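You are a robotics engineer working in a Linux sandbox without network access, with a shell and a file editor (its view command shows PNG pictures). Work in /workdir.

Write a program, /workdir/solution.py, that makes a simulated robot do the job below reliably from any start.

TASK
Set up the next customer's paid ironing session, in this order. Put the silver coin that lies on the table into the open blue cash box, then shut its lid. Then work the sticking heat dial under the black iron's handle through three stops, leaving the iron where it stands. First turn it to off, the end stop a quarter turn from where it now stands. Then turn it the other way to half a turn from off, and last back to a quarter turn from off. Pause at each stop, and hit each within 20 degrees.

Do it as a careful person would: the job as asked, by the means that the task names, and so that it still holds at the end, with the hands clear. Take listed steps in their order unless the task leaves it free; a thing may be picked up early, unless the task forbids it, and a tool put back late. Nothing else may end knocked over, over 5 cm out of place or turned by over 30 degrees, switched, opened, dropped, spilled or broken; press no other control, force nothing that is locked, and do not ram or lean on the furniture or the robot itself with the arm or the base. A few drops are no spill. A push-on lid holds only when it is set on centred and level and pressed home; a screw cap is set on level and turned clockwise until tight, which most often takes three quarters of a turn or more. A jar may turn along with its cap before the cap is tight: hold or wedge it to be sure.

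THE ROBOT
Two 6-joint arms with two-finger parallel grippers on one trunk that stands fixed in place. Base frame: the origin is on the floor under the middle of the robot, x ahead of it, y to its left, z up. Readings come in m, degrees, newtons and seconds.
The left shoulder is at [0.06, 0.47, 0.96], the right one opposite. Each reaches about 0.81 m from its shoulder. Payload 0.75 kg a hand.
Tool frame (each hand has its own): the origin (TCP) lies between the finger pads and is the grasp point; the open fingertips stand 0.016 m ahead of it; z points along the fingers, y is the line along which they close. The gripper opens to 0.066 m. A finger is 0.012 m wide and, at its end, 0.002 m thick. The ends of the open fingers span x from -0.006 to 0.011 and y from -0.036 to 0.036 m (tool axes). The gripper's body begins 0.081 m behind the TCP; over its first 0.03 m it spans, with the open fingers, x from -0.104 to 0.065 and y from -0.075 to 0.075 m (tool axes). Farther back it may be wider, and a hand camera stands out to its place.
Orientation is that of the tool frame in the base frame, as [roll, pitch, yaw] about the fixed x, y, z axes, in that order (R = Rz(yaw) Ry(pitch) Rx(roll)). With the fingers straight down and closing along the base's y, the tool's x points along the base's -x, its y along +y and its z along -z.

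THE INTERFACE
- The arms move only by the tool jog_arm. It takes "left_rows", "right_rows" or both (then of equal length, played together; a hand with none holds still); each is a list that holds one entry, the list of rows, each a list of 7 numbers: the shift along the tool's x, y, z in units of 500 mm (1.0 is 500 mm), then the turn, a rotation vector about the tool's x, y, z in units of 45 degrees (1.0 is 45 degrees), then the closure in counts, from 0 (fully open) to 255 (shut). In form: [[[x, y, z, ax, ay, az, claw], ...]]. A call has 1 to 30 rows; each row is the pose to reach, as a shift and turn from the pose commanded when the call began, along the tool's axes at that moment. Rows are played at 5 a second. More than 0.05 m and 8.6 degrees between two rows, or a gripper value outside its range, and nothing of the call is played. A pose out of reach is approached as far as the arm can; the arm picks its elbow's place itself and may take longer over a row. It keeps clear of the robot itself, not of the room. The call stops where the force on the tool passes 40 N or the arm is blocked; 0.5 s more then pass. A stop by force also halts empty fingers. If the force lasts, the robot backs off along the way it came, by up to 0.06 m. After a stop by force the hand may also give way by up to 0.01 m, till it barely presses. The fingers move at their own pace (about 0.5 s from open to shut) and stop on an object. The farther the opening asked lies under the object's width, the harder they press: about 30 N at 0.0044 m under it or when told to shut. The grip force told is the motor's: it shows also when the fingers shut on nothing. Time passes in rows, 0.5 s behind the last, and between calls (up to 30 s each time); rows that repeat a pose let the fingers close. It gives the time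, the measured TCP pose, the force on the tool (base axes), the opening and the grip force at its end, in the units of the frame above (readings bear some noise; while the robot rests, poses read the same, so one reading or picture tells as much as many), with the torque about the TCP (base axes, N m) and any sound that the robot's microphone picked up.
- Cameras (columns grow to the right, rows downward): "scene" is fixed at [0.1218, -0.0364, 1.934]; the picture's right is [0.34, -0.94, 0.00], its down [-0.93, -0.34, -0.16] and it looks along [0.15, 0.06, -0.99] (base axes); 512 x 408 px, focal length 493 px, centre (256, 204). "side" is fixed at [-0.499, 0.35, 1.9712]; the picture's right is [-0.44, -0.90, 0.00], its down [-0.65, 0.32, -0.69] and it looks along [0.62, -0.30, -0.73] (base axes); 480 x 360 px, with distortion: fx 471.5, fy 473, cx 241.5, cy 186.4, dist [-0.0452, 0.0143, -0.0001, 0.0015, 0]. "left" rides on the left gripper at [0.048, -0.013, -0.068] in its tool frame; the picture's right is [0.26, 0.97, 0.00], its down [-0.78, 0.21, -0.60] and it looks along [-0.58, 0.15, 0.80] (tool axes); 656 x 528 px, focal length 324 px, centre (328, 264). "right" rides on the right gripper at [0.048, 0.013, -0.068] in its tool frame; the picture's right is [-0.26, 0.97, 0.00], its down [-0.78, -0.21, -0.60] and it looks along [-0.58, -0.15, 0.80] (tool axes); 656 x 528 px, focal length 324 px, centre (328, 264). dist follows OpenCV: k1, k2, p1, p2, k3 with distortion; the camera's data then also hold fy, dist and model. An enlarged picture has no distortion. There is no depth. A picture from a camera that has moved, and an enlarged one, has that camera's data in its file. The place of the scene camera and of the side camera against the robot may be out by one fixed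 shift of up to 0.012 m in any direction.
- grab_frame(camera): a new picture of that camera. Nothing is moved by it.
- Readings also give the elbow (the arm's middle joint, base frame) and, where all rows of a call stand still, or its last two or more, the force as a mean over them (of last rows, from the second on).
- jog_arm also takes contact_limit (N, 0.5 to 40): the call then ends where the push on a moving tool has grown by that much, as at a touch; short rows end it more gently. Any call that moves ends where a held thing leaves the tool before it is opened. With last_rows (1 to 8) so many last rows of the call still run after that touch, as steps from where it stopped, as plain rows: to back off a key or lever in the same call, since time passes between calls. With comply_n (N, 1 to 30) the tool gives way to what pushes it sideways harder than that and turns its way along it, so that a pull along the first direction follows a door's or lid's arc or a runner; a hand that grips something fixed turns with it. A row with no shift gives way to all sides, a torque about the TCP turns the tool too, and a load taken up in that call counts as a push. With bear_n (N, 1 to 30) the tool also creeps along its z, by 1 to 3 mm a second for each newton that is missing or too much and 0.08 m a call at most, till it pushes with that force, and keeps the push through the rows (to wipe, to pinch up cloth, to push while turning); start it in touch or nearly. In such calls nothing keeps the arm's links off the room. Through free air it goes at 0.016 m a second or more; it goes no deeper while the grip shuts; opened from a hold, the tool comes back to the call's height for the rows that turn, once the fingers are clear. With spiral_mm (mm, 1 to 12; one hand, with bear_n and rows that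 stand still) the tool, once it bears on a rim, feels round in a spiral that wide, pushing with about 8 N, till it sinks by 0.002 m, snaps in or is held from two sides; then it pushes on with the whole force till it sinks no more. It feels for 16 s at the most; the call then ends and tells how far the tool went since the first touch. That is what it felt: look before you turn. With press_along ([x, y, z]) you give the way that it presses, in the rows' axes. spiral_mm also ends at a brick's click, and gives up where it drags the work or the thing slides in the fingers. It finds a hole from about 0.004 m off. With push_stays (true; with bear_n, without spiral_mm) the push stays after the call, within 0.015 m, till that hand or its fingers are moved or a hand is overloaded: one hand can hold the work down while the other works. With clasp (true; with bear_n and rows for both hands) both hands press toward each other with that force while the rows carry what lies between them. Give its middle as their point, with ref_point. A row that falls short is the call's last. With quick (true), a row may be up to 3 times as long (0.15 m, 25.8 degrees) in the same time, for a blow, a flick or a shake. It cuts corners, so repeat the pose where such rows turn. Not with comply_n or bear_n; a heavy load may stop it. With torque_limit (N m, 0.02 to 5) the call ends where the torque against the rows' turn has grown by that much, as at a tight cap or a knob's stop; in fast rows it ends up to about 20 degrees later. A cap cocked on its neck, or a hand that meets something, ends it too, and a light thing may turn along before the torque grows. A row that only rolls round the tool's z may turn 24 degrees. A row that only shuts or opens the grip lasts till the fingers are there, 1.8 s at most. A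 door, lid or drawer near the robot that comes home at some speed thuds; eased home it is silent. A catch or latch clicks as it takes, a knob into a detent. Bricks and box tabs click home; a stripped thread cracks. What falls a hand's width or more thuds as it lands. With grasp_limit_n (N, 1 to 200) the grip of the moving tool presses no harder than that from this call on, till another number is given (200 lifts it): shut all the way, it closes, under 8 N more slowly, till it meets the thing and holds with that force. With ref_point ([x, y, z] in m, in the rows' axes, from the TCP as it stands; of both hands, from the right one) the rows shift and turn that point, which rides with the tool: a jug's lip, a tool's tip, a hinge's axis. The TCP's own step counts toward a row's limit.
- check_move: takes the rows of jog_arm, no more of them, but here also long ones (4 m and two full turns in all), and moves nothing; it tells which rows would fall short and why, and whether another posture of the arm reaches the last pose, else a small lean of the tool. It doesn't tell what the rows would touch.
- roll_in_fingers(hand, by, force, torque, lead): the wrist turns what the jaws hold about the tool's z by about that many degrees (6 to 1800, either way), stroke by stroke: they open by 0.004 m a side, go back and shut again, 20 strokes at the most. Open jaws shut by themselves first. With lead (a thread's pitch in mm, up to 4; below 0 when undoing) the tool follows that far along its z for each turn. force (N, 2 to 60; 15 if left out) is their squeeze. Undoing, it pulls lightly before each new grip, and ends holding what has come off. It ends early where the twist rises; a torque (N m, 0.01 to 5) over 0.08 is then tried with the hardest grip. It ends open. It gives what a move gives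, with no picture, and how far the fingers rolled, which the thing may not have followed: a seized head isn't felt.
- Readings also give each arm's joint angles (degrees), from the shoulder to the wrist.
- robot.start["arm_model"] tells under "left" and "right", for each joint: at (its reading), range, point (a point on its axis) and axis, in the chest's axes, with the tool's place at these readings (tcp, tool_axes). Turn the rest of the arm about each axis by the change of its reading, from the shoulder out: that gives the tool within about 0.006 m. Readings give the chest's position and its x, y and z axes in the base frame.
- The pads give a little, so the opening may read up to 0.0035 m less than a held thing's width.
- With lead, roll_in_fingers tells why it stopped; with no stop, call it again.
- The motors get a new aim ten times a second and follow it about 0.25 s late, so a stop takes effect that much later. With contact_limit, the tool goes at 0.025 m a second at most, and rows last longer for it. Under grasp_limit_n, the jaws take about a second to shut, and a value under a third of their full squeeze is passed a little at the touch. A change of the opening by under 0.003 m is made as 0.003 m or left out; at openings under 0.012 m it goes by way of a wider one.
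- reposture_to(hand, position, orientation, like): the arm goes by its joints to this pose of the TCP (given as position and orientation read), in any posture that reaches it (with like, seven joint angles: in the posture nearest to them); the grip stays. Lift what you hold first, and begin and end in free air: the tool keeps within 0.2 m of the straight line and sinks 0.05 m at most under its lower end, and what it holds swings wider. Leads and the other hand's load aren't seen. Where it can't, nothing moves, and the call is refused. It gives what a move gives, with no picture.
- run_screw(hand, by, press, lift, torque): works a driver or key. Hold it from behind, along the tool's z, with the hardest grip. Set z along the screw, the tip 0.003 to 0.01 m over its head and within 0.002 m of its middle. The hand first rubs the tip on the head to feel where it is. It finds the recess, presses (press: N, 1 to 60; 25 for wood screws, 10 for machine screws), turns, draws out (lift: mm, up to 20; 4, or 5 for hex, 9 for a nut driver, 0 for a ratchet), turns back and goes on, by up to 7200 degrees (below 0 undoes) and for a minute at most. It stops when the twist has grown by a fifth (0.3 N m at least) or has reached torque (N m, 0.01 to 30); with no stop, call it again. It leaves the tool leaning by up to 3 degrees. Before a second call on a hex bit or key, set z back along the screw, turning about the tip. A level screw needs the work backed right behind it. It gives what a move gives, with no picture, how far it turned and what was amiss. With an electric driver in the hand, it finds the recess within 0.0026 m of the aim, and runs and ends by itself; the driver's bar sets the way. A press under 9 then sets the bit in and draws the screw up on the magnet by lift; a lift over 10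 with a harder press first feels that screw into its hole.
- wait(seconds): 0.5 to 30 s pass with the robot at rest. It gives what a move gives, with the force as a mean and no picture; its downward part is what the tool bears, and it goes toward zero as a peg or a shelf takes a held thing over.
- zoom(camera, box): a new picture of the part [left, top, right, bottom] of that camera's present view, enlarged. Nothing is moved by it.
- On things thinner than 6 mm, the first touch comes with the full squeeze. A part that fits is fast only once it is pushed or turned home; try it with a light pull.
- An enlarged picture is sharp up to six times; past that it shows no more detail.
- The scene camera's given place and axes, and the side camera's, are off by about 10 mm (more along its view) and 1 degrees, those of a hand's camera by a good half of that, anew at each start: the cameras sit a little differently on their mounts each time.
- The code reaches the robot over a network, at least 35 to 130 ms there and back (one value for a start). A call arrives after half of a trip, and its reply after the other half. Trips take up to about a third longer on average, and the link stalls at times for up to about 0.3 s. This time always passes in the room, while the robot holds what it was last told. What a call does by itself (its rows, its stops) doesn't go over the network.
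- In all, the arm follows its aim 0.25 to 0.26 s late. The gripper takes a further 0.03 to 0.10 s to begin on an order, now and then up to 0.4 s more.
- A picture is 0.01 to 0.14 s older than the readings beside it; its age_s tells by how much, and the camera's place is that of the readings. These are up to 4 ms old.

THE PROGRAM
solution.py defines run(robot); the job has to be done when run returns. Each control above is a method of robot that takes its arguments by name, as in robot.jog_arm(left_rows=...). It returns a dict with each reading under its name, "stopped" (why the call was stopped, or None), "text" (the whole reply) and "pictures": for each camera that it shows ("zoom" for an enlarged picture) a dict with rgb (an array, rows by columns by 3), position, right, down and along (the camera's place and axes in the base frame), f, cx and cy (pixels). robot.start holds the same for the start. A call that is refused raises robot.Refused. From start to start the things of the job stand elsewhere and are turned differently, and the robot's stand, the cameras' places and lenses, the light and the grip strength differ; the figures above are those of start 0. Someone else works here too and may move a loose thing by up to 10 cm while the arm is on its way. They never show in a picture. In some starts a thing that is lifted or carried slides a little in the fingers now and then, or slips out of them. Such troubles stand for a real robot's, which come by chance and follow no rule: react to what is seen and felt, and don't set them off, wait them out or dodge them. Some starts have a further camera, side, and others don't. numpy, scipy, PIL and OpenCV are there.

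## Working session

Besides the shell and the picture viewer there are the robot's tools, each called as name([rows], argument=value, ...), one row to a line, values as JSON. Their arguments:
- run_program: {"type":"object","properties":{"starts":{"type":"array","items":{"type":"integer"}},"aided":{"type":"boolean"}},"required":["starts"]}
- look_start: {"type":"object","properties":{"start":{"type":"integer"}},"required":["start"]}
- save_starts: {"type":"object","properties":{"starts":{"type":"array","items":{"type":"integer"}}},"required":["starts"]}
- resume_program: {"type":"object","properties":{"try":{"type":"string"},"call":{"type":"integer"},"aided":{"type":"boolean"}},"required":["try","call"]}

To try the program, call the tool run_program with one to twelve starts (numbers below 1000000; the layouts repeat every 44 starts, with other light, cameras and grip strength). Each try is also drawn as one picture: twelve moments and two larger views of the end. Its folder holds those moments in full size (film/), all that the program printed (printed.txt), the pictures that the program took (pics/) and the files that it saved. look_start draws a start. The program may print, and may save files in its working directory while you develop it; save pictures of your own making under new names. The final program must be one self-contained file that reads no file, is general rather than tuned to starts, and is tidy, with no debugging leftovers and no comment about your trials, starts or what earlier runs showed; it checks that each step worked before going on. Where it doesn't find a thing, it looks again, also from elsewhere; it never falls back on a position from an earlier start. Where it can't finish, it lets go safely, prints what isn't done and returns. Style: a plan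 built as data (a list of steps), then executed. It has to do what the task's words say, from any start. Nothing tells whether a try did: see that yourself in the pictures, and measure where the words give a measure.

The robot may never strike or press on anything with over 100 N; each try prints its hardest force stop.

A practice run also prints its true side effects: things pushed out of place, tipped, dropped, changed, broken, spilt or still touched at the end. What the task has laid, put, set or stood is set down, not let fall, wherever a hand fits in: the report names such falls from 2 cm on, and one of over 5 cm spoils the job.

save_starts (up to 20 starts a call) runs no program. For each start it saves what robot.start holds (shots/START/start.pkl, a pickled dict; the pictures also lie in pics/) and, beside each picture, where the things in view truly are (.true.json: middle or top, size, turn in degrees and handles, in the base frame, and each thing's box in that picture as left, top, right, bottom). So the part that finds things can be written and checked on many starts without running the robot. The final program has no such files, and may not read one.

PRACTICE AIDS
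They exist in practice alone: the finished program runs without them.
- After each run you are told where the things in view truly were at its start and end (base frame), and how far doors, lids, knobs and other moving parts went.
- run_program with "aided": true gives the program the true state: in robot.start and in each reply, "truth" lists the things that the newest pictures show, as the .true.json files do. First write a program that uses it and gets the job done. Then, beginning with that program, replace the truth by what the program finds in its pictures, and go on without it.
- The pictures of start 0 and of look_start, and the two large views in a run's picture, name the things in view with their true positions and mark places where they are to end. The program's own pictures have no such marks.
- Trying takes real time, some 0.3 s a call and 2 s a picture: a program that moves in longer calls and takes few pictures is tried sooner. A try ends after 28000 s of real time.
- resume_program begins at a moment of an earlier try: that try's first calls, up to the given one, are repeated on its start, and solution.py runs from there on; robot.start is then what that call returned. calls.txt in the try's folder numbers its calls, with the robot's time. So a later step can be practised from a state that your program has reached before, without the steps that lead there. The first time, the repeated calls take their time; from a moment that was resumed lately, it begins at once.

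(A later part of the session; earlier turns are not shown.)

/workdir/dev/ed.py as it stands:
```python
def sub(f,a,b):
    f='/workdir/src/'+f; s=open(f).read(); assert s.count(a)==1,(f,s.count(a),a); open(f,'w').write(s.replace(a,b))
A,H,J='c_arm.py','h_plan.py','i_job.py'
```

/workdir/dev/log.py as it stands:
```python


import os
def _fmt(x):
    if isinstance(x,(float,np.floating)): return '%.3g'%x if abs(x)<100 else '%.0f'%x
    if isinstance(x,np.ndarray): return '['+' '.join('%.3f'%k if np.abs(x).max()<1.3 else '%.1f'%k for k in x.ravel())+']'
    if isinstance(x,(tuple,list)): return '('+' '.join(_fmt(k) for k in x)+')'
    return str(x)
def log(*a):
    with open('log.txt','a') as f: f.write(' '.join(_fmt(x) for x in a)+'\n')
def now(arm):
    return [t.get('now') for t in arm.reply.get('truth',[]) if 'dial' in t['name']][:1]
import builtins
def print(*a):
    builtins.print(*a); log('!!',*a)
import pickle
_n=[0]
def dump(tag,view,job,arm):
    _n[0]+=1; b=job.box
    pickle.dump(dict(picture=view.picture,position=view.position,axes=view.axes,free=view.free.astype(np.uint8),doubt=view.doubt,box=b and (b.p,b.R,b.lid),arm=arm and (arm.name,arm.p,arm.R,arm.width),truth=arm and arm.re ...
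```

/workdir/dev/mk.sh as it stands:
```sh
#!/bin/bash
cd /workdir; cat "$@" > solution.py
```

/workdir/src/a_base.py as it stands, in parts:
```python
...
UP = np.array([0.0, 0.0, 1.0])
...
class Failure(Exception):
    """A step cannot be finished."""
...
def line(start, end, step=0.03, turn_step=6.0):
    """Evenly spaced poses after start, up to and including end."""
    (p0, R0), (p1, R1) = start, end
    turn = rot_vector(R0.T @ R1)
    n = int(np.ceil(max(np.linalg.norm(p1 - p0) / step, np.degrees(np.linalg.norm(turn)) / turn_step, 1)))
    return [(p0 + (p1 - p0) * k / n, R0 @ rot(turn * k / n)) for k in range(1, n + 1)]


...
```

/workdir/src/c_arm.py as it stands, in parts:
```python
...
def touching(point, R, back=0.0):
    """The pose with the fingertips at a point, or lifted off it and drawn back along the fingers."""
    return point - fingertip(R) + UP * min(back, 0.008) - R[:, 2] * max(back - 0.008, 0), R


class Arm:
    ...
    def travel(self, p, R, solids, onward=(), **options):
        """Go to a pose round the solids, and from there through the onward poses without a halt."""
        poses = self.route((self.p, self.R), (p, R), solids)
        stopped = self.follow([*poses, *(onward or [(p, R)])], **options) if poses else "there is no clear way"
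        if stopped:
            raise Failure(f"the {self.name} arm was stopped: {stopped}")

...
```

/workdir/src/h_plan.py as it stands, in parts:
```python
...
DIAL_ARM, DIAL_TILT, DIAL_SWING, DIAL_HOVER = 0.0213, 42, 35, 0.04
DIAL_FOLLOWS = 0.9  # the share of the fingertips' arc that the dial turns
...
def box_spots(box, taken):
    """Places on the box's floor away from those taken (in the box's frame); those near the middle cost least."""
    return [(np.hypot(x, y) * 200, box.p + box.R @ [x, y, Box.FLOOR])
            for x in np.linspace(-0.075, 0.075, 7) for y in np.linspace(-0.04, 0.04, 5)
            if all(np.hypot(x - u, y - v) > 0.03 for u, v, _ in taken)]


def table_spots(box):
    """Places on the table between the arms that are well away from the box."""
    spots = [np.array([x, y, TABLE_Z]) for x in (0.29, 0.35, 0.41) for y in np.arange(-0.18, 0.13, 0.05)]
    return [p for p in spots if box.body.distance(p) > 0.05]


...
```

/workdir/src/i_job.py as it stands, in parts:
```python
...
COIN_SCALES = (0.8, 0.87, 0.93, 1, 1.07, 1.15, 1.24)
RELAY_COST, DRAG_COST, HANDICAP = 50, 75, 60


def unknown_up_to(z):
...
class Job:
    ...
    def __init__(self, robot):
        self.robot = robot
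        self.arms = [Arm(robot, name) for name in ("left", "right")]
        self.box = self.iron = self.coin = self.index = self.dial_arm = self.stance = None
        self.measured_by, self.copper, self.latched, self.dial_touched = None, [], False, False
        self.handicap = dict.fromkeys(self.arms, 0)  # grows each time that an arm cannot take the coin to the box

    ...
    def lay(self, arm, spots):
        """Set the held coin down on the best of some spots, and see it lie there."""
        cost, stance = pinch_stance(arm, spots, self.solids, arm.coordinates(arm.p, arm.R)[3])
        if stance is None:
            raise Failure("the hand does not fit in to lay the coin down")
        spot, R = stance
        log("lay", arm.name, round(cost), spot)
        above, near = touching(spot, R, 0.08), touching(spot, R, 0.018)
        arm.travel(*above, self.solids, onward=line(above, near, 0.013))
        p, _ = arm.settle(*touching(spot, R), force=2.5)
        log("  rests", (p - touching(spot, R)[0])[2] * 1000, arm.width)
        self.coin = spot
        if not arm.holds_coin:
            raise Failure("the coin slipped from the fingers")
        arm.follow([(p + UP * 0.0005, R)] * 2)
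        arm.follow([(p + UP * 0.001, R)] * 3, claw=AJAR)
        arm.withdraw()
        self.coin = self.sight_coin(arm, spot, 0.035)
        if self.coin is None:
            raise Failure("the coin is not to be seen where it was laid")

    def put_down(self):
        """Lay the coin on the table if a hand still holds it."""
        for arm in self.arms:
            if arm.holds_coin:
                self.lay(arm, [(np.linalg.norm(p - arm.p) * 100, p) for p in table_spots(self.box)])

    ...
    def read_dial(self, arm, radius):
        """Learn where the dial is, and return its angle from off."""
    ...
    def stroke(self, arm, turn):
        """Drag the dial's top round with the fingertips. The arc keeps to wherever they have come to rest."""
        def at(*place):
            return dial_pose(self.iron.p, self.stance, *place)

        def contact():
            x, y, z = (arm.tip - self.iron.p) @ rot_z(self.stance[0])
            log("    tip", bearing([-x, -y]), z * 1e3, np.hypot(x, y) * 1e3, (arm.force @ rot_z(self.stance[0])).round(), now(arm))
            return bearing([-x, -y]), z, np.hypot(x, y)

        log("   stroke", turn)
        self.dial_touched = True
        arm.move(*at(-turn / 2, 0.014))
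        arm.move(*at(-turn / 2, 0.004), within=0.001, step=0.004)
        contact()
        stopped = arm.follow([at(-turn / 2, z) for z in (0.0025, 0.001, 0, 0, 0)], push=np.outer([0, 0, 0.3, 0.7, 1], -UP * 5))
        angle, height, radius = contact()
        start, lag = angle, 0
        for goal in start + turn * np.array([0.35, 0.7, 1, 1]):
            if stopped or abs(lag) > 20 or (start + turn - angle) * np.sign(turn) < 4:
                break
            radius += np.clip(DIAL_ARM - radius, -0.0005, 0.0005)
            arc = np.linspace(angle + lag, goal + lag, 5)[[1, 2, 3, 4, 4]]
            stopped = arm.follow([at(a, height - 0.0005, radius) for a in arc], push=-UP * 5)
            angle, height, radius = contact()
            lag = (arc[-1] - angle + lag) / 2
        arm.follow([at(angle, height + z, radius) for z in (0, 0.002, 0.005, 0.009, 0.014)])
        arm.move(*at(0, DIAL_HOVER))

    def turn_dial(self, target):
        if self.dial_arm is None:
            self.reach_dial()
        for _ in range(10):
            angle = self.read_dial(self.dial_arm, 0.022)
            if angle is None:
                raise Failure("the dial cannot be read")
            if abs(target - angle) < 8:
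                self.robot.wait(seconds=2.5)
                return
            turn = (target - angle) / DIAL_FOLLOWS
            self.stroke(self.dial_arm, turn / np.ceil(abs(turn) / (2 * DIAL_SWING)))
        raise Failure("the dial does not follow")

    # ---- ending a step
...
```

```bash
cd /workdir && for s in 15 26 34 5; do echo == $s; awk '/^lid/{exit} {print}' runs/030_start$s/log.txt | grep -v "^  box\|^iron\|^box" | cut -c1-130; done; sed -n 15,32p runs/030_start15/calls.txt
```

```text
== 15
candidate 0.448 [0.331 -0.062 0.782]
  cost left 12 16.4
  cost right 0 inf
inspect left (7.56 105) (56 56 56)
  ring 0.67 [0.332 -0.061 0.783] [-1.6 1.8 0.0]
pinch left 12 10
  ring 0.72 [0.328 -0.062 0.782] [0.019 0.695 0.000]
  ring 0.71 [0.328 -0.062 0.782] [0.086 0.751 0.000]
  ring 0.66 [0.328 -0.063 0.782] [0.180 0.907 0.000]
  ring 0.61 [0.328 -0.063 0.782] [0.088 1.088 0.000]
  miss 1.95 0.0977
  width 0.0229
lay left 16 [0.420 0.311 0.784]
STOP t: 44.5 | left_position: [0.42, 0.3086, 0.8531] | left_orientation: [-178.6, -1.1, 125.8] | left_force: [-1.9, -0.3, -0.9] | 
!! Trying to put the coin into the cash box: the left arm was stopped: stopped in row 19 (left hand): the held thing left the tool
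  cost left 11.9 15.9
  cost right 0 inf
inspect left (7.5 105) (54 54 54)
  no ring ()
  no ring ((0.0706 [0.180 -0.274 0.739]))
candidate 0.327 [0.421 0.311 0.782]
  cost left 21.1 16.4
  cost right inf inf
inspect left (7.45 105) (55 55 55)
  ring 0.30 [0.422 0.311 0.783] [-0.2 3.2 0.0]
inspect left (7.3 105) (56 56 56)
== 26
candidate 0.491 [0.294 0.013 0.782]
  cost left 105 15.9
  cost right 57.2 inf
inspect left (93.4 105) (64 64 64)
  ring 0.66 [0.298 0.040 0.780] [-1.0 1.6 0.0]
pinch left 85.1 35
!! Trying to put the coin into the cash box: no hand fits in at the coin.
  cost left 85.1 13
  cost right 51.4 inf
inspect right (95.4 105) (44 44 44)
  ring 0.44 [0.291 0.035 0.780] [-1.7 0.5 0.0]
pinch right 53.8 40
  ring 0.32 [0.286 0.038 0.777] [0.357 0.003 0.000]
  ring 0.29 [0.287 0.038 0.779] [0.361 -0.008 0.000]
  no ring ((0.179 [0.296 0.063 0.768]))
!! Trying to put the coin into the cash box: the coin is not where it was.
  cost left 105 14.4
  cost right 60.8 inf
inspect right (96.3 105) (36 36 36)
  ring 0.42 [0.289 0.033 0.776] [-2.0 -1.3 0.0]
pinch right 76 -35
drag right 42.2 [0.002 -0.080 0.000]
  ring 0.38 [0.292 0.035 0.778] [-0.117 1.171 0.000]
  ring 0.37 [0.292 0.035 0.778] [-0.3 1.3 0.0]
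  cost left 35.4 15.4
  cost right 1.67 inf
inspect left (93.4 105) (60 60 60)
  ring 0.70 [0.289 -0.034 0.779] [0.751 -0.285 0.000]
pinch left 42.7 15
  ring 0.61 [0.295 -0.036 0.779] [0.6 1.4 0.0]
  ring 0.56 [0.296 -0.035 0.780] [-0.2 1.5 0.0]
  ring 0.58 [0.296 -0.035 0.780] [0.048 1.161 0.000]
  ring 0.63 [0.296 -0.035 0.780] [0.114 1.214 0.000]
  miss -0.147 -0.848
  width 0.0228
lay left 13 [0.397 0.225 0.784]
  rests 0.6 0.0228
  ring 0.55 [0.394 0.224 0.785] [-0.496 0.495 0.000]
inspect left (93.3 105) (61 61 61)
inspect left (93.2 105) (60 60 60)
== 34
candidate 0.577 [0.435 -0.209 0.782]
  cost left inf 13.3
  cost right 8.88 143
inspect right (83 105) (41 41 41)
  ring 0.67 [0.419 -0.188 0.781] [-0.3 1.7 0.0]
pinch right 0 -0
  ring 0.53 [0.420 -0.190 0.779] [-0.1 1.7 0.0]
  ring 0.43 [0.421 -0.190 0.780] [0.0 2.4 0.0]
  ring 0.47 [0.421 -0.190 0.780] [0.0 2.1 0.0]
  ring 0.52 [0.421 -0.190 0.780] [-0.1 2.1 0.0]
  miss -0.928 0.197
  width 0.0229
lay right 51 [0.290 -0.130 0.780]
  rests -0.9 0.0229
  ring 0.42 [0.290 -0.130 0.778] [0.2 1.7 0.0]
  cost left 51.1 14
  cost right 0 inf
inspect left (80.6 105) (54 54 54)
  ring 0.60 [0.272 -0.133 0.780] [3.0 -4.7 0.0]
pinch left 88.4 25
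!! Trying to put the coin into the cash box: no hand fits in at the coin.
  cost left 88.4 14.4
  cost right 0 146
inspect right (82.9 105) (43 43 43)
  ring 0.52 [0.284 -0.130 0.777] [-1.276 0.572 0.000]
pinch right 0 -0
  ring 0.53 [0.290 -0.130 0.777] [-0.3 1.7 0.0]
  no ring ()
!! Trying to put the coin into the cash box: the coin is not where it was.
  cost left 50.9 14
  cost right 0 inf
inspect right (82.7 105) (46 46 46)
  no ring ((0.537 [0.333 -0.190 0.795]))
pinch right 0 -0
  ring 0.47 [0.339 -0.188 0.779] [0.7 3.3 0.0]
  ring 0.44 [0.337 -0.189 0.780] [-0.5 2.0 0.0]
  ring 0.41 [0.337 -0.189 0.780] [-0.3 2.2 0.0]
  ring 0.48 [0.337 -0.190 0.780] [-0.1 2.2 0.0]
  miss 0.175 -0.351
  width 0.0231
lay right 49 [0.290 -0.130 0.780]
  rests -1 0.0231
  ring 0.43 [0.289 -0.127 0.778] [-0.2 2.1 0.0]
  cost left 50.7 14.2
  cost right 0 inf
inspect left (80.3 105) (55 55 55)
  ring 0.62 [0.272 -0.131 0.781] [3.0 -4.3 0.0]
pinch left 88.2 25
  ring 0.66 [0.265 -0.136 0.785] [3.3 -3.6 0.0]
  ring 0.64 [0.267 -0.135 0.785] [3.3 -3.6 0.0]
  ring 0.61 [0.268 -0.135 0.785] [3.3 -3.7 0.0]
  ring 0.57 [0.268 -0.135 0.785] [3.1 -3.6 0.0]
  miss 0.706 -0.801
  width 0.0227
lay left 14 [0.406 0.146 0.784]
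  rests -0.988 0.0229
  ring 0.52 [0.401 0.145 0.783] [3.0 -4.0 0.0]
inspect left (80.2 105) (54 54 54)
inspect left (80.3 105) (56 56 56)
== 5
candidate 0.393 [0.473 0.056 0.782]
  cost left 39.3 11.7
  cost right 32.7 inf
inspect left (96.4 105) (66 66 66)
  no ring ((0.685 [0.463 0.071 0.796]))
pinch left 34.6 10
  ring 0.76 [0.466 0.071 0.781] [-0.824 0.963 0.000]
  no ring ()
!! Trying to put the coin into the cash box: the coin is not where it was.
  cost left 30.2 12.7
  cost right 35 inf
inspect left (96.4 105) (62 62 62)
  ring 0.62 [0.441 0.120 0.779] [0.7 3.8 0.0]
pinch left 46.6 -5
  ring 0.71 [0.441 0.124 0.783] [1.4 2.9 0.0]
  ring 0.61 [0.439 0.126 0.782] [0.908 0.902 0.000]
  ring 0.53 [0.440 0.127 0.782] [0.728 1.030 0.000]
  ring 0.51 [0.440 0.127 0.782] [0.751 0.839 0.000]
  miss 1.85 1.26
  width 0.0228
lay left 16 [0.437 0.296 0.784]
  rests 0.1 0.0228
  ring 0.61 [0.442 0.296 0.785] [0.070 1.124 0.000]
inspect left (96.4 105) (62 62 62)
inspect left (96.4 105) (62 62 62)
15 26.6 s jog_arm
16 26.7 s zoom
17 28.1 s jog_arm
18 29.1 s jog_arm
19 30.2 s jog_arm
20 33.5 s jog_arm
21 33.6 s zoom
22 35.0 s jog_arm
23 36.4 s jog_arm
24 37.6 s jog_arm
25 44.5 s jog_arm
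26 48.7 s jog_arm
27 48.8 s grab_frame
28 54.4 s jog_arm
29 54.5 s zoom
30 59.4 s jog_arm
31 59.5 s zoom
32 61.9 s jog_arm
```

```bash
cd /workdir/dev && python - <<'E'
from ed import *
sub(J,'''        above, near = touching(spot, R, 0.08), touching(spot, R, 0.018)
        arm.travel(*above, self.solids, onward=line(above, near, 0.013))
''','''        above, near = touching(spot, R, 0.072), touching(spot, R, 0.018)
        arm.travel(*above, self.solids, onward=line(above, near, 0.014))
''')
sub(J,'''        """Set the held coin down on the best of some spots, and see it lie there."""
''','''        """Set the held coin down on the best of some spots, near ones preferred, and see it lie there."""
        spots = [(cost + np.linalg.norm(spot - arm.tip) * 100, spot) for cost, spot in spots]
''')
sub(J,'''[(np.linalg.norm(p - arm.p) * 100, p) for p in table_spots(self.box)]''','''[(0, p) for p in table_spots(self.box)]''')
sub(H,'''np.hypot(x, y) * 200, box.p''','''np.hypot(x, y) * 60, box.p''')
E
cd .. && dev/mk.sh src/[a-i]_*.py dev/log.py
```

```text
(no output)
```

run_program(starts=[21,23,25,27,28,29,30,31,32,36,38,39], aided=true)

```text
start 21: the program ran to its end; ended at 227 s after 139 calls; force stops 0; side effects: none; picture: runs/031_start21/film.png
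truly, at the start (base frame, m): coin middle [0.344, 0.122, 0.781], turned 16.0 degrees; cash box middle [0.37, 0.302, 0.806], turned -1.0 degrees; cash box lid middle [0.372, 0.432, 0.914], turned to 105.0 degrees (shut 0.0, open 105.0); iron's heat dial middle [0.618, -0.164, 0.832], turned to 90.0 degrees (shut 0.0, open 270.0); coin middle [0.313, 0.308, 0.785], turned 8.0 degrees
truly, at the end (base frame, m): coin middle [0.371, 0.299, 0.785], turned 7.0 degrees; cash box middle [0.37, 0.302, 0.806], turned -1.0 degrees; cash box lid middle [0.37, 0.3, 0.856], turned to -0.0 degrees (shut 0.0, open 105.0); iron's heat dial middle [0.621, -0.162, 0.832], turned to 89.1 degrees (shut 0.0, open 270.0)
truly, parts that move: cash box lid turns from 0 (shut) to 105 (open) degrees: 105 at the start, -0 to 105 on the way, -0 at the end; iron's heat dial turns from 0 (shut) to 270 (open) degrees: 90 at the start, -0 to 184.1 on the way, 89.1 at the end
Done.

start 23: the program ran to its end; ended at 234 s after 145 calls; force stops 0; side effects: none; picture: runs/031_start23/film.png
truly, at the start (base frame, m): coin middle [0.412, 0.045, 0.781], turned 175.0 degrees; cash box middle [0.442, 0.259, 0.806], turned 13.0 degrees; cash box lid middle [0.413, 0.386, 0.914], turned to 105.0 degrees (shut 0.0, open 105.0); iron's heat dial middle [0.59, -0.172, 0.832], turned to 90.0 degrees (shut 0.0, open 270.0); coin middle [0.385, 0.251, 0.785], turned 22.0 degrees
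truly, at the end (base frame, m): coin middle [0.441, 0.256, 0.785], turned 176.0 degrees; cash box middle [0.442, 0.259, 0.806], turned 13.0 degrees; cash box lid middle [0.442, 0.257, 0.856], turned to -0.0 degrees (shut 0.0, open 105.0); iron's heat dial middle [0.59, -0.172, 0.832], turned to 91.2 degrees (shut 0.0, open 270.0)
truly, parts that move: cash box lid turns from 0 (shut) to 105 (open) degrees: 105 at the start, -0 to 105 on the way, -0 at the end; iron's heat dial turns from 0 (shut) to 270 (open) degrees: 90 at the start, -0 to 177.4 on the way, 91.2 at the end
Done.

start 25: the program ran to its end; ended at 260 s after 153 calls; force stops 0; side effects: none; picture: runs/031_start25/film.png
truly, at the start (base frame, m): coin middle [0.284, -0.05, 0.781], turned -37.0 degrees; cash box middle [0.361, 0.234, 0.806], turned -39.0 degrees; cash box lid middle [0.444, 0.334, 0.914], turned to 105.0 degrees (shut 0.0, open 105.0); iron's heat dial middle [0.564, -0.192, 0.832], turned to 90.0 degrees (shut 0.0, open 270.0); coin middle [0.32, 0.274, 0.785], turned -30.0 degrees; iron middle [0.563, -0.177, 0.834], turned 94.0 degrees
truly, at the end (base frame, m): coin middle [0.362, 0.231, 0.785], turned -65.0 degrees; cash box middle [0.361, 0.234, 0.806], turned -39.0 degrees; cash box lid middle [0.36, 0.232, 0.856], turned to -0.0 degrees (shut 0.0, open 105.0); iron's heat dial middle [0.564, -0.192, 0.832], turned to 84.2 degrees (shut 0.0, open 270.0)
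truly, parts that move: cash box lid turns from 0 (shut) to 105 (open) degrees: 105 at the start, -0 to 105 on the way, -0 at the end; iron's heat dial turns from 0 (shut) to 270 (open) degrees: 90 at the start, -0 to 185.9 on the way, 84.2 at the end
Trying to put the coin into the cash box: the left arm was stopped: stopped in row 4 (left hand): the held thing left the tool; the commanded pose is now the measured one.
Done.

start 27: the program ran to its end; ended at 215 s after 137 calls; force stops 0; side effects: none; picture: runs/031_start27/film.png
truly, at the start (base frame, m): coin middle [0.412, -0.069, 0.781], turned 28.0 degrees; cash box middle [0.389, 0.337, 0.806], turned 83.0 degrees; cash box lid middle [0.26, 0.352, 0.914], turned to 105.0 degrees (shut 0.0, open 105.0); iron's heat dial middle [0.566, -0.21, 0.832], turned to 90.0 degrees (shut 0.0, open 270.0); coin middle [0.377, 0.281, 0.785], turned 92.0 degrees
truly, at the end (base frame, m): coin middle [0.385, 0.338, 0.785], turned 61.0 degrees; cash box middle [0.389, 0.337, 0.806], turned 83.0 degrees; cash box lid middle [0.391, 0.337, 0.856], turned to -0.0 degrees (shut 0.0, open 105.0); iron's heat dial middle [0.566, -0.21, 0.832], turned to 84.3 degrees (shut 0.0, open 270.0)
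truly, parts that move: cash box lid turns from 0 (shut) to 105 (open) degrees: 105 at the start, -0 to 105 on the way, -0 at the end; iron's heat dial turns from 0 (shut) to 270 (open) degrees: 90 at the start, -0 to 183.6 on the way, 84.3 at the end
Done.

start 28: the program ran to its end; ended at 241 s after 144 calls; force stops 0; side effects: none; picture: runs/031_start28/film.png
truly, at the start (base frame, m): coin middle [0.466, -0.05, 0.781], turned -51.0 degrees; cash box middle [0.406, 0.225, 0.806], turned 2.0 degrees; cash box lid middle [0.402, 0.355, 0.914], turned to 105.0 degrees (shut 0.0, open 105.0); iron's heat dial middle [0.627, -0.247, 0.832], turned to 90.0 degrees (shut 0.0, open 270.0); coin middle [0.349, 0.228, 0.785], turned 11.0 degrees
truly, at the end (base frame, m): coin middle [0.407, 0.224, 0.785], turned -73.0 degrees; cash box middle [0.406, 0.225, 0.806], turned 2.0 degrees; cash box lid middle [0.406, 0.223, 0.856], turned to -0.0 degrees (shut 0.0, open 105.0); iron's heat dial middle [0.627, -0.247, 0.832], turned to 86.9 degrees (shut 0.0, open 270.0)
truly, parts that move: cash box lid turns from 0 (shut) to 105 (open) degrees: 105 at the start, -0 to 105 on the way, -0 at the end; iron's heat dial turns from 0 (shut) to 270 (open) degrees: 90 at the start, -0 to 179.1 on the way, 86.9 at the end
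Trying to put the coin into the cash box: the coin slipped from the fingers.
Done.

start 29: the program ran to its end; ended at 223 s after 133 calls; force stops 0; side effects: none; picture: runs/031_start29/film.png
truly, at the start (base frame, m): coin middle [0.386, -0.013, 0.781], turned -79.0 degrees; cash box middle [0.357, 0.277, 0.806], turned -49.0 degrees; cash box lid middle [0.455, 0.362, 0.914], turned to 105.0 degrees (shut 0.0, open 105.0); iron's heat dial middle [0.586, -0.164, 0.832], turned to 90.0 degrees (shut 0.0, open 270.0); coin middle [0.323, 0.324, 0.785], turned -40.0 degrees
truly, at the end (base frame, m): coin middle [0.366, 0.257, 0.785], turned -140.0 degrees; cash box middle [0.357, 0.277, 0.806], turned -49.0 degrees; cash box lid middle [0.355, 0.276, 0.856], turned to -0.0 degrees (shut 0.0, open 105.0); iron's heat dial middle [0.587, -0.163, 0.832], turned to 84.1 degrees (shut 0.0, open 270.0)
truly, parts that move: cash box lid turns from 0 (shut) to 105 (open) degrees: 105 at the start, -0 to 105 on the way, -0 at the end; iron's heat dial turns from 0 (shut) to 270 (open) degrees: 90 at the start, -0 to 182 on the way, 84.1 at the end
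Done.

start 30: the program ran to its end; ended at 245 s after 145 calls; force stops 0; side effects: none; picture: runs/031_start30/film.png
truly, at the start (base frame, m): coin middle [0.423, -0.099, 0.781], turned 61.0 degrees; cash box middle [0.38, 0.254, 0.806], turned -65.0 degrees; cash box lid middle [0.498, 0.308, 0.914], turned to 105.0 degrees (shut 0.0, open 105.0); iron's heat dial middle [0.6, -0.313, 0.832], turned to 90.0 degrees (shut 0.0, open 270.0); coin middle [0.361, 0.308, 0.785], turned -56.0 degrees
truly, at the end (base frame, m): coin middle [0.381, 0.234, 0.785], turned 3.0 degrees; cash box middle [0.38, 0.254, 0.806], turned -65.0 degrees; cash box lid middle [0.378, 0.253, 0.856], turned to -0.0 degrees (shut 0.0, open 105.0); iron's heat dial middle [0.615, -0.312, 0.832], turned to 88.9 degrees (shut 0.0, open 270.0)
truly, parts that move: cash box lid turns from 0 (shut) to 105 (open) degrees: 105 at the start, -0 to 105 on the way, -0 at the end; iron's heat dial turns from 0 (shut) to 270 (open) degrees: 90 at the start, 3.7 to 196.7 on the way, 88.9 at the end
Done.

start 31: the program ran to its end; ended at 228 s after 132 calls; force stops 0; side effects: none; picture: runs/031_start31/film.png
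truly, at the start (base frame, m): coin middle [0.317, 0.048, 0.781], turned 108.0 degrees; cash box middle [0.456, 0.182, 0.806], turned -70.0 degrees; cash box lid middle [0.578, 0.227, 0.914], turned to 105.0 degrees (shut 0.0, open 105.0); iron's heat dial middle [0.59, -0.343, 0.832], turned to 90.0 degrees (shut 0.0, open 270.0); coin middle [0.441, 0.237, 0.785], turned -60.0 degrees
truly, at the end (base frame, m): coin middle [0.461, 0.154, 0.785], turned 90.0 degrees; cash box middle [0.456, 0.182, 0.806], turned -70.0 degrees; cash box lid middle [0.454, 0.181, 0.856], turned to -0.0 degrees (shut 0.0, open 105.0); iron's heat dial middle [0.594, -0.342, 0.832], turned to 86.0 degrees (shut 0.0, open 270.0)
truly, parts that move: cash box lid turns from 0 (shut) to 105 (open) degrees: 105 at the start, -0 to 105 on the way, -0 at the end; iron's heat dial turns from 0 (shut) to 270 (open) degrees: 90 at the start, 2.5 to 185.7 on the way, 86 at the end
Done.

start 32: the program ran to its end; ended at 268 s after 146 calls; force stops 0; side effects: none; picture: runs/031_start32/film.png
truly, at the start (base frame, m): coin middle [0.444, 0.08, 0.781], turned 34.0 degrees; cash box middle [0.354, 0.358, 0.806], turned -108.0 degrees; cash box lid middle [0.478, 0.319, 0.914], turned to 105.0 degrees (shut 0.0, open 105.0); iron's heat dial middle [0.574, -0.254, 0.832], turned to 90.0 degrees (shut 0.0, open 270.0); coin middle [0.376, 0.411, 0.785], turned -98.0 degrees
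truly, at the end (base frame, m): coin middle [0.343, 0.334, 0.785], turned -88.0 degrees; cash box middle [0.354, 0.358, 0.806], turned -108.0 degrees; cash box lid middle [0.352, 0.359, 0.856], turned to -0.0 degrees (shut 0.0, open 105.0); iron's heat dial middle [0.574, -0.254, 0.832], turned to 89.2 degrees (shut 0.0, open 270.0); coin middle [0.376, 0.411, 0.785], turned -98.0 degrees
truly, parts that move: cash box lid turns from 0 (shut) to 105 (open) degrees: 105 at the start, -0 to 105 on the way, -0 at the end; iron's heat dial turns from 0 (shut) to 270 (open) degrees: 90 at the start, -0 to 185.9 on the way, 89.2 at the end
Done.

start 36: the program ran to its end; ended at 276 s after 174 calls; force stops 0; side effects: none; picture: runs/031_start36/film.png
truly, at the start (base frame, m): coin middle [0.383, -0.082, 0.781], turned 66.0 degrees; cash box middle [0.385, 0.277, 0.806], turned 85.0 degrees; cash box lid middle [0.255, 0.287, 0.914], turned to 105.0 degrees (shut 0.0, open 105.0); iron's heat dial middle [0.586, -0.231, 0.832], turned to 90.0 degrees (shut 0.0, open 270.0); coin middle [0.375, 0.22, 0.785], turned 95.0 degrees
truly, at the end (base frame, m): coin middle [0.389, 0.277, 0.785], turned 111.0 degrees; cash box middle [0.385, 0.277, 0.806], turned 85.0 degrees; cash box lid middle [0.387, 0.277, 0.856], turned to -0.0 degrees (shut 0.0, open 105.0); iron's heat dial middle [0.592, -0.228, 0.832], turned to 92.0 degrees (shut 0.0, open 270.0)
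truly, parts that move: cash box lid turns from 0 (shut) to 105 (open) degrees: 105 at the start, -0 to 105 on the way, -0 at the end; iron's heat dial turns from 0 (shut) to 270 (open) degrees: 90 at the start, -0 to 182.6 on the way, 92 at the end
Done.

start 38: the program ran to its end; ended at 230 s after 132 calls; force stops 0; side effects: none; picture: runs/031_start38/film.png
truly, at the start (base frame, m): coin middle [0.317, 0.016, 0.781], turned 174.0 degrees; cash box middle [0.345, 0.314, 0.806], turned -112.0 degrees; cash box lid middle [0.465, 0.264, 0.914], turned to 105.0 degrees (shut 0.0, open 105.0); iron's heat dial middle [0.616, -0.236, 0.832], turned to 90.0 degrees (shut 0.0, open 270.0); coin middle [0.372, 0.365, 0.785], turned -103.0 degrees
truly, at the end (base frame, m): coin middle [0.34, 0.289, 0.785], turned 164.0 degrees; cash box middle [0.345, 0.314, 0.806], turned -112.0 degrees; cash box lid middle [0.343, 0.315, 0.856], turned to -0.0 degrees (shut 0.0, open 105.0); iron's heat dial middle [0.619, -0.236, 0.832], turned to 84.1 degrees (shut 0.0, open 270.0)
truly, parts that move: cash box lid turns from 0 (shut) to 105 (open) degrees: 105 at the start, -0 to 105 on the way, -0 at the end; iron's heat dial turns from 0 (shut) to 270 (open) degrees: 90 at the start, -0 to 183.2 on the way, 84.1 at the end
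Done.

start 39: the program ran to its end; ended at 216 s after 134 calls; force stops 0; side effects: none; picture: runs/031_start39/film.png
truly, at the start (base frame, m): coin middle [0.366, -0.04, 0.781], turned 81.0 degrees; cash box middle [0.403, 0.137, 0.806], turned 5.0 degrees; cash box lid middle [0.391, 0.266, 0.914], turned to 105.0 degrees (shut 0.0, open 105.0); iron's heat dial middle [0.605, -0.197, 0.832], turned to 90.0 degrees (shut 0.0, open 270.0); coin middle [0.345, 0.137, 0.785], turned 15.0 degrees
truly, at the end (base frame, m): coin middle [0.402, 0.131, 0.785], turned 65.0 degrees; cash box middle [0.403, 0.137, 0.806], turned 5.0 degrees; cash box lid middle [0.403, 0.135, 0.856], turned to -0.0 degrees (shut 0.0, open 105.0); iron's heat dial middle [0.605, -0.197, 0.832], turned to 84.0 degrees (shut 0.0, open 270.0)
truly, parts that move: cash box lid turns from 0 (shut) to 105 (open) degrees: 105 at the start, -0 to 105 on the way, -0 at the end; iron's heat dial turns from 0 (shut) to 270 (open) degrees: 90 at the start, -0 to 174.8 on the way, 84 at the end
Done.
```

```bash
cd /workdir; awk '/^dial/{p=1} p' runs/031_start30/log.txt | cut -c1-110; for s in 25 28; do echo == $s; grep -B3 -A8 "!! Try" runs/031_start$s/log.txt | cut -c1-130; done
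```

```text
dial right 15 (376 361) 17.4
  dial [0.588 -0.298 0.836] index -73.6 angle 90.0 q 2.4 (90)
   stroke -50
    tip 24.2 5.73 20.5 [5.0 0.0 4.0] (90)
    tip 22.4 1.21 21.3 [-4.0 0.0 13.0] (89.9)
    tip 2.4 1.2 20.5 [-3.0 -3.0 5.0] (73.1)
    tip -7.51 0.979 20.7 [-11.0 -5.0 10.0] (64.7)
    tip -21.6 0.798 19.7 [-13.0 -4.0 9.0] (51.8)
    tip -29.8 1.28 19.3 [-14.0 -4.0 10.0] (45.1)
  dial [0.590 -0.296 0.838] index -73.6 angle 44.1 q 2.3 (44.4)
   stroke -49
    tip 19.3 8.72 18.9 [-8.0 -2.0 4.0] (44.4)
    tip 27.7 -0.625 22.1 [2.0 1.0 10.0] (45.4)
    tip 17.6 -0.526 22 [11.0 -0.0 4.0] (35.8)
    tip 1.26 -1.32 21.1 [-10.0 -5.0 7.0] (21)
    tip -17.9 -1.42 19 [-12.0 -6.0 10.0] (3.7)
  dial [0.593 -0.297 0.838] index -73.6 angle 4.5 q 2.2 (3.9)
  dial [0.594 -0.296 0.838] index -73.6 angle 4.5 q 2.2 (3.9)
   stroke 65
    tip -34.1 7.37 20 [-8.0 -0.0 4.0] (3.9)
    tip -32 -0.787 21.4 [1.0 1.0 9.0] (4)
    tip -17.3 -0.594 22.1 [13.0 5.0 0.0] (16.7)
    tip 10.1 -0.18 21.5 [-13.0 1.0 12.0] (39)
    tip 39.9 0.0198 22.2 [-16.0 -1.0 12.0] (67.6)
  dial [0.595 -0.296 0.837] index -73.6 angle 68.2 q 1.9 (68.5)
   stroke 62.1
    tip -31.3 2.62 22.3 [-9.0 -3.0 3.0] (68.5)
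    tip -26.6 -0.556 21.3 [-2.0 1.0 12.0] (68.7)
    tip -12.4 -0.0701 22.4 [11.0 7.0 1.0] (81.6)
    tip 12.3 -0.277 21.7 [-16.0 1.0 15.0] (100)
    tip 44.8 0.238 23.4 [-18.0 -1.0 14.0] (135)
  dial [0.598 -0.296 0.837] index -73.6 angle 134.8 q 2.2 (135)
   stroke 50.2
    tip -27.1 6.24 21.6 [-7.0 -2.0 3.0] (135)
    tip -19.8 -0.668 20.7 [-7.0 0.0 13.0] (136)
    tip -6.96 0.211 21.4 [12.0 7.0 3.0] (148)
    tip 2.07 0.118 20.8 [-16.0 3.0 14.0] (155)
    tip 42.4 0.139 22.3 [-17.0 1.0 14.0] (196)
  dial [0.599 -0.296 0.838] index -73.6 angle 195.7 q 2.2 (197)
   stroke -17.4
    tip 9.09 4.29 21.2 [-10.0 -2.0 3.0] (197)
    tip 13.4 -0.606 22.5 [-1.0 -0.0 9.0] (196)
    tip 13.3 -0.501 22.6 [-1.0 -0.0 7.0] (197)
    tip 6.62 -0.388 21.2 [-3.0 0.0 10.0] (190)
    tip 2.78 -0.501 20.4 [-13.0 -4.0 11.0] (186)
    tip -6.08 -0.694 19.6 [-4.0 -0.0 10.0] (178)
  dial [0.599 -0.297 0.838] index -73.6 angle 178.1 q 2.1 (179)
  dial [0.600 -0.296 0.838] index -73.6 angle 178.1 q 2.1 (179)
   stroke -48.9
    tip 26 4.13 20.1 [-6.0 -0.0 5.0] (179)
    tip 22.1 -0.214 21.5 [-2.0 1.0 12.0] (178)
    tip 7.69 -0.501 20.9 [-2.0 -3.0 6.0] (166)
    tip -8.54 -0.708 20.1 [-12.0 -4.0 7.0] (152)
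    tip -27.4 -0.908 19.4 [-15.0 -5.0 8.0] (135)
  dial [0.602 -0.296 0.838] index -73.6 angle 134.3 q 2.1 (134)
   stroke -49.2
    tip 20.3 4.55 20.7 [-1.0 -1.0 4.0] (134)
    tip 25.9 -0.543 21.2 [-10.0 -2.0 10.0] (136)
    tip 13.4 -0.337 20.5 [2.0 -1.0 2.0] (125)
    tip -3.58 -0.451 19.5 [-14.0 -4.0 8.0] (109)
    tip -26 -0.551 18.2 [-15.0 -4.0 9.0] (90)
  dial [0.605 -0.295 0.837] index -73.6 angle 89.1 q 2.3 (88.9)
!! Done.
== 25
  width 0.0229
lay left 50 [0.361 0.234 0.784]
STOP t: 50.5 | left_position: [0.2869, -0.0424, 0.8792] | left_orientation: [178.6, 4.5, 111.7] | left_force: [-9.5, 22.1, -2.9] |
!! Trying to put the coin into the cash box: the left arm was stopped: stopped in row 4 (left hand): the held thing left the tool;
  cost left 5 20.9
  cost right 0 inf
inspect left (-37.1 105) (66 65 65)
  box [0.362 0.232 0.780] [3.1 0.1 0.0] 4
  ring 0.72 [0.284 -0.048 0.779] [1.3 1.7 0.0]
pinch left 5 5
  ring 0.73 [0.279 -0.044 0.778] [1.8 -0.1 0.0]
  ring 0.75 [0.279 -0.044 0.778] [1.228 0.344 0.000]
== 28
lay left 43 [0.400 0.222 0.784]
STOP t: 55.6 | left_position: [0.4029, 0.2178, 0.8022] | left_orientation: [178.8, -3.0, 114.1] | left_force: [-7.9, 5.5, -1.2] | 
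  rests 2.2 0
!! Trying to put the coin into the cash box: the coin slipped from the fingers.
  cost left 16.9 16.9
  cost right inf inf
inspect left (-2 105) (68 67 67)
  box [0.403 0.221 0.780] [1.7 2.4 0.0] 4
  ring 0.35 [0.407 0.227 0.783] [1.3 1.6 0.0]
inspect left (-2.02 105) (66 66 66)
  box [0.403 0.221 0.780] [1.8 2.3 0.0] 4
lid left 28 (0 0.15)
```

```bash
cd /workdir && cat dev/strokes.py; for r in runs/03[01]_*; do echo $(basename $r) $(grep "^dial" $r/log.txt | head -1 | cut -c6-) $(grep "^  dial" $r/log.txt | sed -E 's/.*angle ([-0-9.]+) q [0-9.]+ \(([-0-9.e]*)\).*/\1 \2/' | awk '{printf "%.0f(%+.0f) ", $2, $1-$2}'); done
```

```text
import sys,re
for f in sys.argv[1:]:
    print('==',f); o=''
    for l in open(f'/workdir/runs/{f}/log.txt'):
        w=l.replace('(',' ').replace(')',' ').replace('[',' ').replace(']',' ').split()
        if l.startswith('   stroke'): o='%4.0f:'%float(w[1])
        elif l.startswith('    tip'): o+=' |%3.0f z%4.1f r%4.1f F%d,%d,%d d%s'%(*map(float,w[1:7]),'%.0f'%float(w[7]) if len(w)>7 else '')
        elif l.startswith('  dial') and o: print(o,'->',w[8],w[6][0]); o=''
        elif l.startswith('!!') or l.startswith('dial'): print(l.strip()[:150])
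030_start1 right 14 (-30.7 -20.7) 26.1 90(+0) 90(+0) 41(+0) -0(+0) -0(+0) 57(-0) 120(-0) 178(-0) 178(-0) 129(-0) 86(-0)
030_start11 right 0 (350 350) 24.7 90(+0) 90(+0) 41(+0) 0(+0) 0(+0) 64(-0) 121(-0) 180(+0) 180(+0) 128(+0) 86(-0)
030_start15 right 5 (384 379) 26.2 90(+0) 90(+0) 54(-0) 0(+0) 0(+0) 68(+0) 132(-0) 182(+1) 182(+1) 129(+0) 93(+1)
030_start16 right 5 (4.33 -0.67) 16.6 90(+0) 90(+0) 38(+0) 1(+0) 1(+0) 69(-1) 128(-1) 182(-2) 182(-2) 131(-2) 86(-2)
030_start19 right 10 (381 371) 25.5 90(+0) 90(+0) 40(+0) 0(+0) 0(+0) 64(-0) 126(-0) 177(+0) 177(+0) 123(-0) 85(-0)
030_start24 right 0 (-8.56 -8.56) 20.2 90(+0) 90(+0) 39(+0) 0(+0) 0(+0) 58(-0) 119(+0) 176(+0) 176(+1) 128(-0) 85(-0)
030_start26 right 0 (-1.58 -1.58) 34.6 90(+0) 90(+0) 41(+0) 0(+0) 0(+0) 56(-0) 117(-0) 147(+0) 179(-0) 179(-0) 132(-0) 83(-0)
030_start34 right 0 (358 358) 20.7 90(+0) 90(+0) 39(+0) 0(-0) 0(-0) 61(-0) 121(-0) 178(+0) 178(+0) 129(-0) 85(-0)
030_start35 right 0 (5.05 5.05) 29 90(+0) 90(+0) 39(+0) 0(+0) 0(+0) 64(-0) 125(+0) 185(+0) 185(+0) 128(-0) 92(-0)
030_start5 right 0 (374 374) 29.7 90(+0) 90(+0) 39(-0) 0(-0) 0(-0) 70(-0) 135(-0) 180(+0) 180(+0) 126(+0) 87(-0)
030_start7 right 0 (8.18 8.18) 21.5 90(+0) 90(+0) 40(+0) 0(+0) 0(+0) 62(-0) 122(+0) 185(+0) 185(+0) 131(-0) 82(-0)
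030_start9 right 0 (-26.7 -26.7) 13.9 90(+0) 90(+0) 41(+0) 0(+0) 0(+0) 59(-0) 121(+0) 179(-0) 179(-0) 129(+0) 83(+0)
031_start21 right 0 (-10.8 -10.8) 29.3 90(+0) 90(+0) 34(+0) 0(+0) 0(+0) 62(-0) 118(+0) 184(+0) 184(+0) 127(+0) 89(+0)
031_start23 right 0 (-2.26 -2.26) 28.2 90(+0) 90(+0) 44(+0) 0(+0) 0(+0) 56(-0) 113(+0) 146(+1) 177(+0) 177(+0) 130(-0) 91(+0)
031_start25 right 0 (6.7 6.7) 30.2 90(+0) 90(+0) 40(+0) 0(+2) 0(+0) 67(-0) 124(+0) 185(+0) 185(+0) 130(-0) 84(+0)
031_start27 right 10 (-26.6 -16.6) 27 90(+0) 90(+0) 40(+0) 0(+0) 0(+0) 60(-0) 119(+0) 184(-0) 184(-0) 126(+0) 84(-0)
031_start28 right 5 (332 337) 20.5 90(+0) 90(+0) 41(+0) 0(-0) 0(-0) 55(+0) 111(-0) 142(-0) 179(+0) 179(+0) 131(-0) 87(+0)
031_start29 right 0 (12.6 12.6) 30.7 90(+0) 90(+0) 42(+0) 0(+0) 0(+0) 63(-1) 128(+0) 182(-1) 182(-1) 129(-1) 84(-1)
031_start30 right 15 (376 361) 17.4 90(+0) 90(+0) 44(-0) 4(+1) 4(+1) 68(-0) 135(-0) 197(-1) 179(-1) 179(-1) 134(+0) 89(+0)
031_start31 right 0 (-4.52 -4.52) 13.8 90(+0) 90(+0) 8(+0) 2(+0) 2(+0) 66(-1) 128(-1) 186(-2) 186(-2) 128(-2) 86(-2)
031_start32 right 0 (-9.21 -9.21) 24 90(+0) 90(+0) 40(+0) 0(+0) 0(+0) 67(-0) 128(-0) 186(-0) 186(-0) 131(-0) 82(-0) 89(-0)
031_start36 right 15 (20.2 5.19) 24.4 90(+0) 90(+0) 41(-1) 0(-0) 0(-0) 59(-2) 125(-2) 183(-3) 183(-3) 130(-3) 82(-2) 92(-2)
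031_start38 right 10 (374 364) 22.4 90(+0) 90(+0) 37(-0) 0(+0) 0(+0) 64(-0) 125(-0) 183(+0) 183(+0) 131(+0) 84(+0)
031_start39 right 0 (363 363) 25.5 90(+0) 90(+0) 48(-0) 0(-0) 0(-0) 57(-0) 119(-0) 175(+0) 175(+0) 128(+0) 84(-0)
```

```bash
cd /workdir && awk '/^dial/{p=1} p' runs/031_start31/log.txt | head -22 | cut -c1-110; cat > dev/strokes.py <<'E'
import sys,re,glob,numpy as np
R=[]
for f in sorted(sum([glob.glob(f'/workdir/runs/{a}*/log.txt') for a in sys.argv[1:]],[])):
    cur=None
    for l in open(f):
        w=l.replace('(',' ').replace(')',' ').replace('[',' ').replace(']',' ').split()
        if l.startswith('   stroke'): cur=[f.split('/')[3],float(w[1]),[]]
        elif l.startswith('    tip') and cur: cur[2].append((float(w[1]),float(w[2]),float(w[3]),float(w[7]) if len(w)>7 else np.nan))
        elif l.startswith('  dial') and cur: cur.append(float(w[-1])); R.append(cur); cur=None
o=[]
for r,turn,T,end in R:
    if end<1: continue
    T=np.array(T); o.append((np.sign(turn)*(end-T[0,3]-0.9*turn),r,turn,T,end))
e=np.array([k[0] for k in o]); print(len(e),'excess pct',np.percentile(e,[0,5,25,50,75,95,100]).round(1))
for k in sorted(o,key=lambda k:-k[0])[:8]: print('%.0f'%k[0],k[1],k[2],' '.join('%.0f/r%.0f/d%.0f'%(t[0],t[2],t[3]) for t in k[3]),'->',k[4])
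E
python dev/strokes.py 030 031
```

```text
dial right 0 (-4.52 -4.52) 13.8
  dial [0.587 -0.328 0.838] index 87.6 angle 90.0 q 2.0 (90)
   stroke -50
    tip 27 5.27 20.8 [4.0 1.0 3.0] (90)
    tip 32.4 0.151 21.7 [-4.0 0.0 14.0] (92.2)
    tip 32.7 0.432 21.5 [-12.0 -8.0 13.0] (91.9)
    tip -0.472 0.242 18.9 [-14.0 -9.0 13.0] (61.8)
    tip -19.8 0.456 15.9 [-10.0 -6.0 12.0] (17.3)
  dial [0.587 -0.329 0.838] index 87.6 angle 8.0 q 2.1 (7.8)
   stroke -8.91
    tip 7.65 4.87 21.6 [1.0 1.0 4.0] (7.8)
    tip 6.68 -0.554 22.3 [-7.0 -4.0 12.0] (7.7)
    tip 3.06 -0.74 21.6 [-7.0 -4.0 11.0] (4.5)
    tip 1.73 -0.447 21 [-9.0 -5.0 13.0] (2.7)
  dial [0.587 -0.329 0.838] index 87.6 angle 2.6 q 2.1 (2.5)
  dial [0.588 -0.329 0.838] index 87.6 angle 2.7 q 2.1 (2.5)
   stroke 65.7
    tip -34.6 4.96 22.6 [1.0 -0.0 5.0] (2.5)
    tip -28.5 -0.352 21.9 [-1.0 -0.0 8.0] (3)
    tip -6.35 -0.16 23.2 [10.0 7.0 1.0] (23.1)
    tip 13.9 -0.181 24.4 [11.0 7.0 -3.0] (43.1)
    tip 35.8 -0.464 24.1 [-10.0 -1.0 10.0] (64.2)
152 excess pct [-9.2 -3.7 -0.   4.   5.9 10.2 37.2]
37 031_start31 -50.0 27/r21/d90 32/r22/d92 33/r22/d92 -0/r19/d62 -20/r16/d17 -> 7.8
17 031_start30 50.2 -27/r22/d135 -20/r21/d136 -7/r21/d148 2/r21/d155 42/r22/d196 -> 197.0
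11 031_start27 -52.0 19/r22/d184 26/r20/d184 5/r20/d164 -14/r21/d144 -30/r22/d129 -> 126.0
11 031_start36 -41.3 17/r20/d130 22/r21/d129 16/r21/d123 -9/r21/d100 -26/r20/d82 -> 81.7
11 031_start21 -50.0 23/r20/d90 28/r22/d90 12/r19/d75 2/r17/d64 -32/r16/d34 -> 33.9
11 031_start31 -52.3 24/r20/d186 25/r22/d185 13/r22/d172 -11/r20/d148 -31/r20/d128 -> 128.0
11 031_start30 62.1 -31/r22/d68 -27/r21/d69 -12/r22/d82 12/r22/d100 45/r23/d135 -> 135.0
10 030_start19 -48.4 26/r20/d177 26/r23/d177 20/r23/d172 -6/r22/d150 -34/r22/d124 -> 123.0
```

```bash
cd /workdir/dev && cat only_dial.py && python - <<'E'
from ed import *
sub(J,'''        for _ in range(10):
            angle = self.read_dial(self.dial_arm, 0.022)
            if angle is None:
                raise Failure("the dial cannot be read")
            if abs(target - angle) < 8:
                self.robot.wait(seconds=2.5)
                return
            turn = (target - angle) / DIAL_FOLLOWS
            self.stroke(self.dial_arm, turn / np.ceil(abs(turn) / (2 * DIAL_SWING)))
        raise Failure("the dial does not follow")
''','''        angle = self.dial_angle()
        for _ in range(12):
            left = target - angle
            if abs(left) < 7:
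                self.robot.wait(seconds=2.5)
                return
            turn = (left - np.sign(left) * LAST_STROKE * (abs(left) > 1.5 * LAST_STROKE)) / DIAL_FOLLOWS
            turn /= np.ceil(abs(turn) / (2 * DIAL_SWING))
            before, place = angle, self.iron.p
            self.stroke(self.dial_arm, turn)
            angle = self.dial_angle()
            slipped, shoved = (angle - before) / turn < 0.4, np.linalg.norm((self.iron.p - place)[:2]) > 0.0015
            self.press = np.clip(self.press + (1 if slipped else -1 if shoved else 0), 3, 9)
            log("   press", self.press)
        raise Failure("the dial does not follow")
''')
sub(J,'''    def turn_dial(self, target):
''','''    def dial_angle(self):
        angle = self.read_dial(self.dial_arm, 0.022)
        if angle is None:
            raise Failure("the dial cannot be read")
        return angle

    def turn_dial(self, target):
        """Turn the dial stroke by stroke, the last one short so as not to overshoot, and pause at the stop."""
''')
sub(J,'push=np.outer([0, 0, 0.3, 0.7, 1], -UP * 5))','push=np.outer([0, 0, 0.3, 0.7, 1], -UP * self.press))')
sub(J,'for a in arc], push=-UP * 5)','for a in arc], push=-UP * self.press)')
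sub(J,'''        self.handicap = dict''','''        self.press = 5.0  # N, of the fingertips on the dial
        self.handicap = dict''')
sub(J,'''RELAY_COST, DRAG_COST, HANDICAP = 50, 75, 60
''','''RELAY_COST, DRAG_COST, HANDICAP = 50, 75, 60
LAST_STROKE = 22
''')
E
cd .. && dev/mk.sh src/[a-i]_*.py dev/log.py dev/only_dial.py
```

```text
PLAN=PLAN[:2]+PLAN[4:]
```

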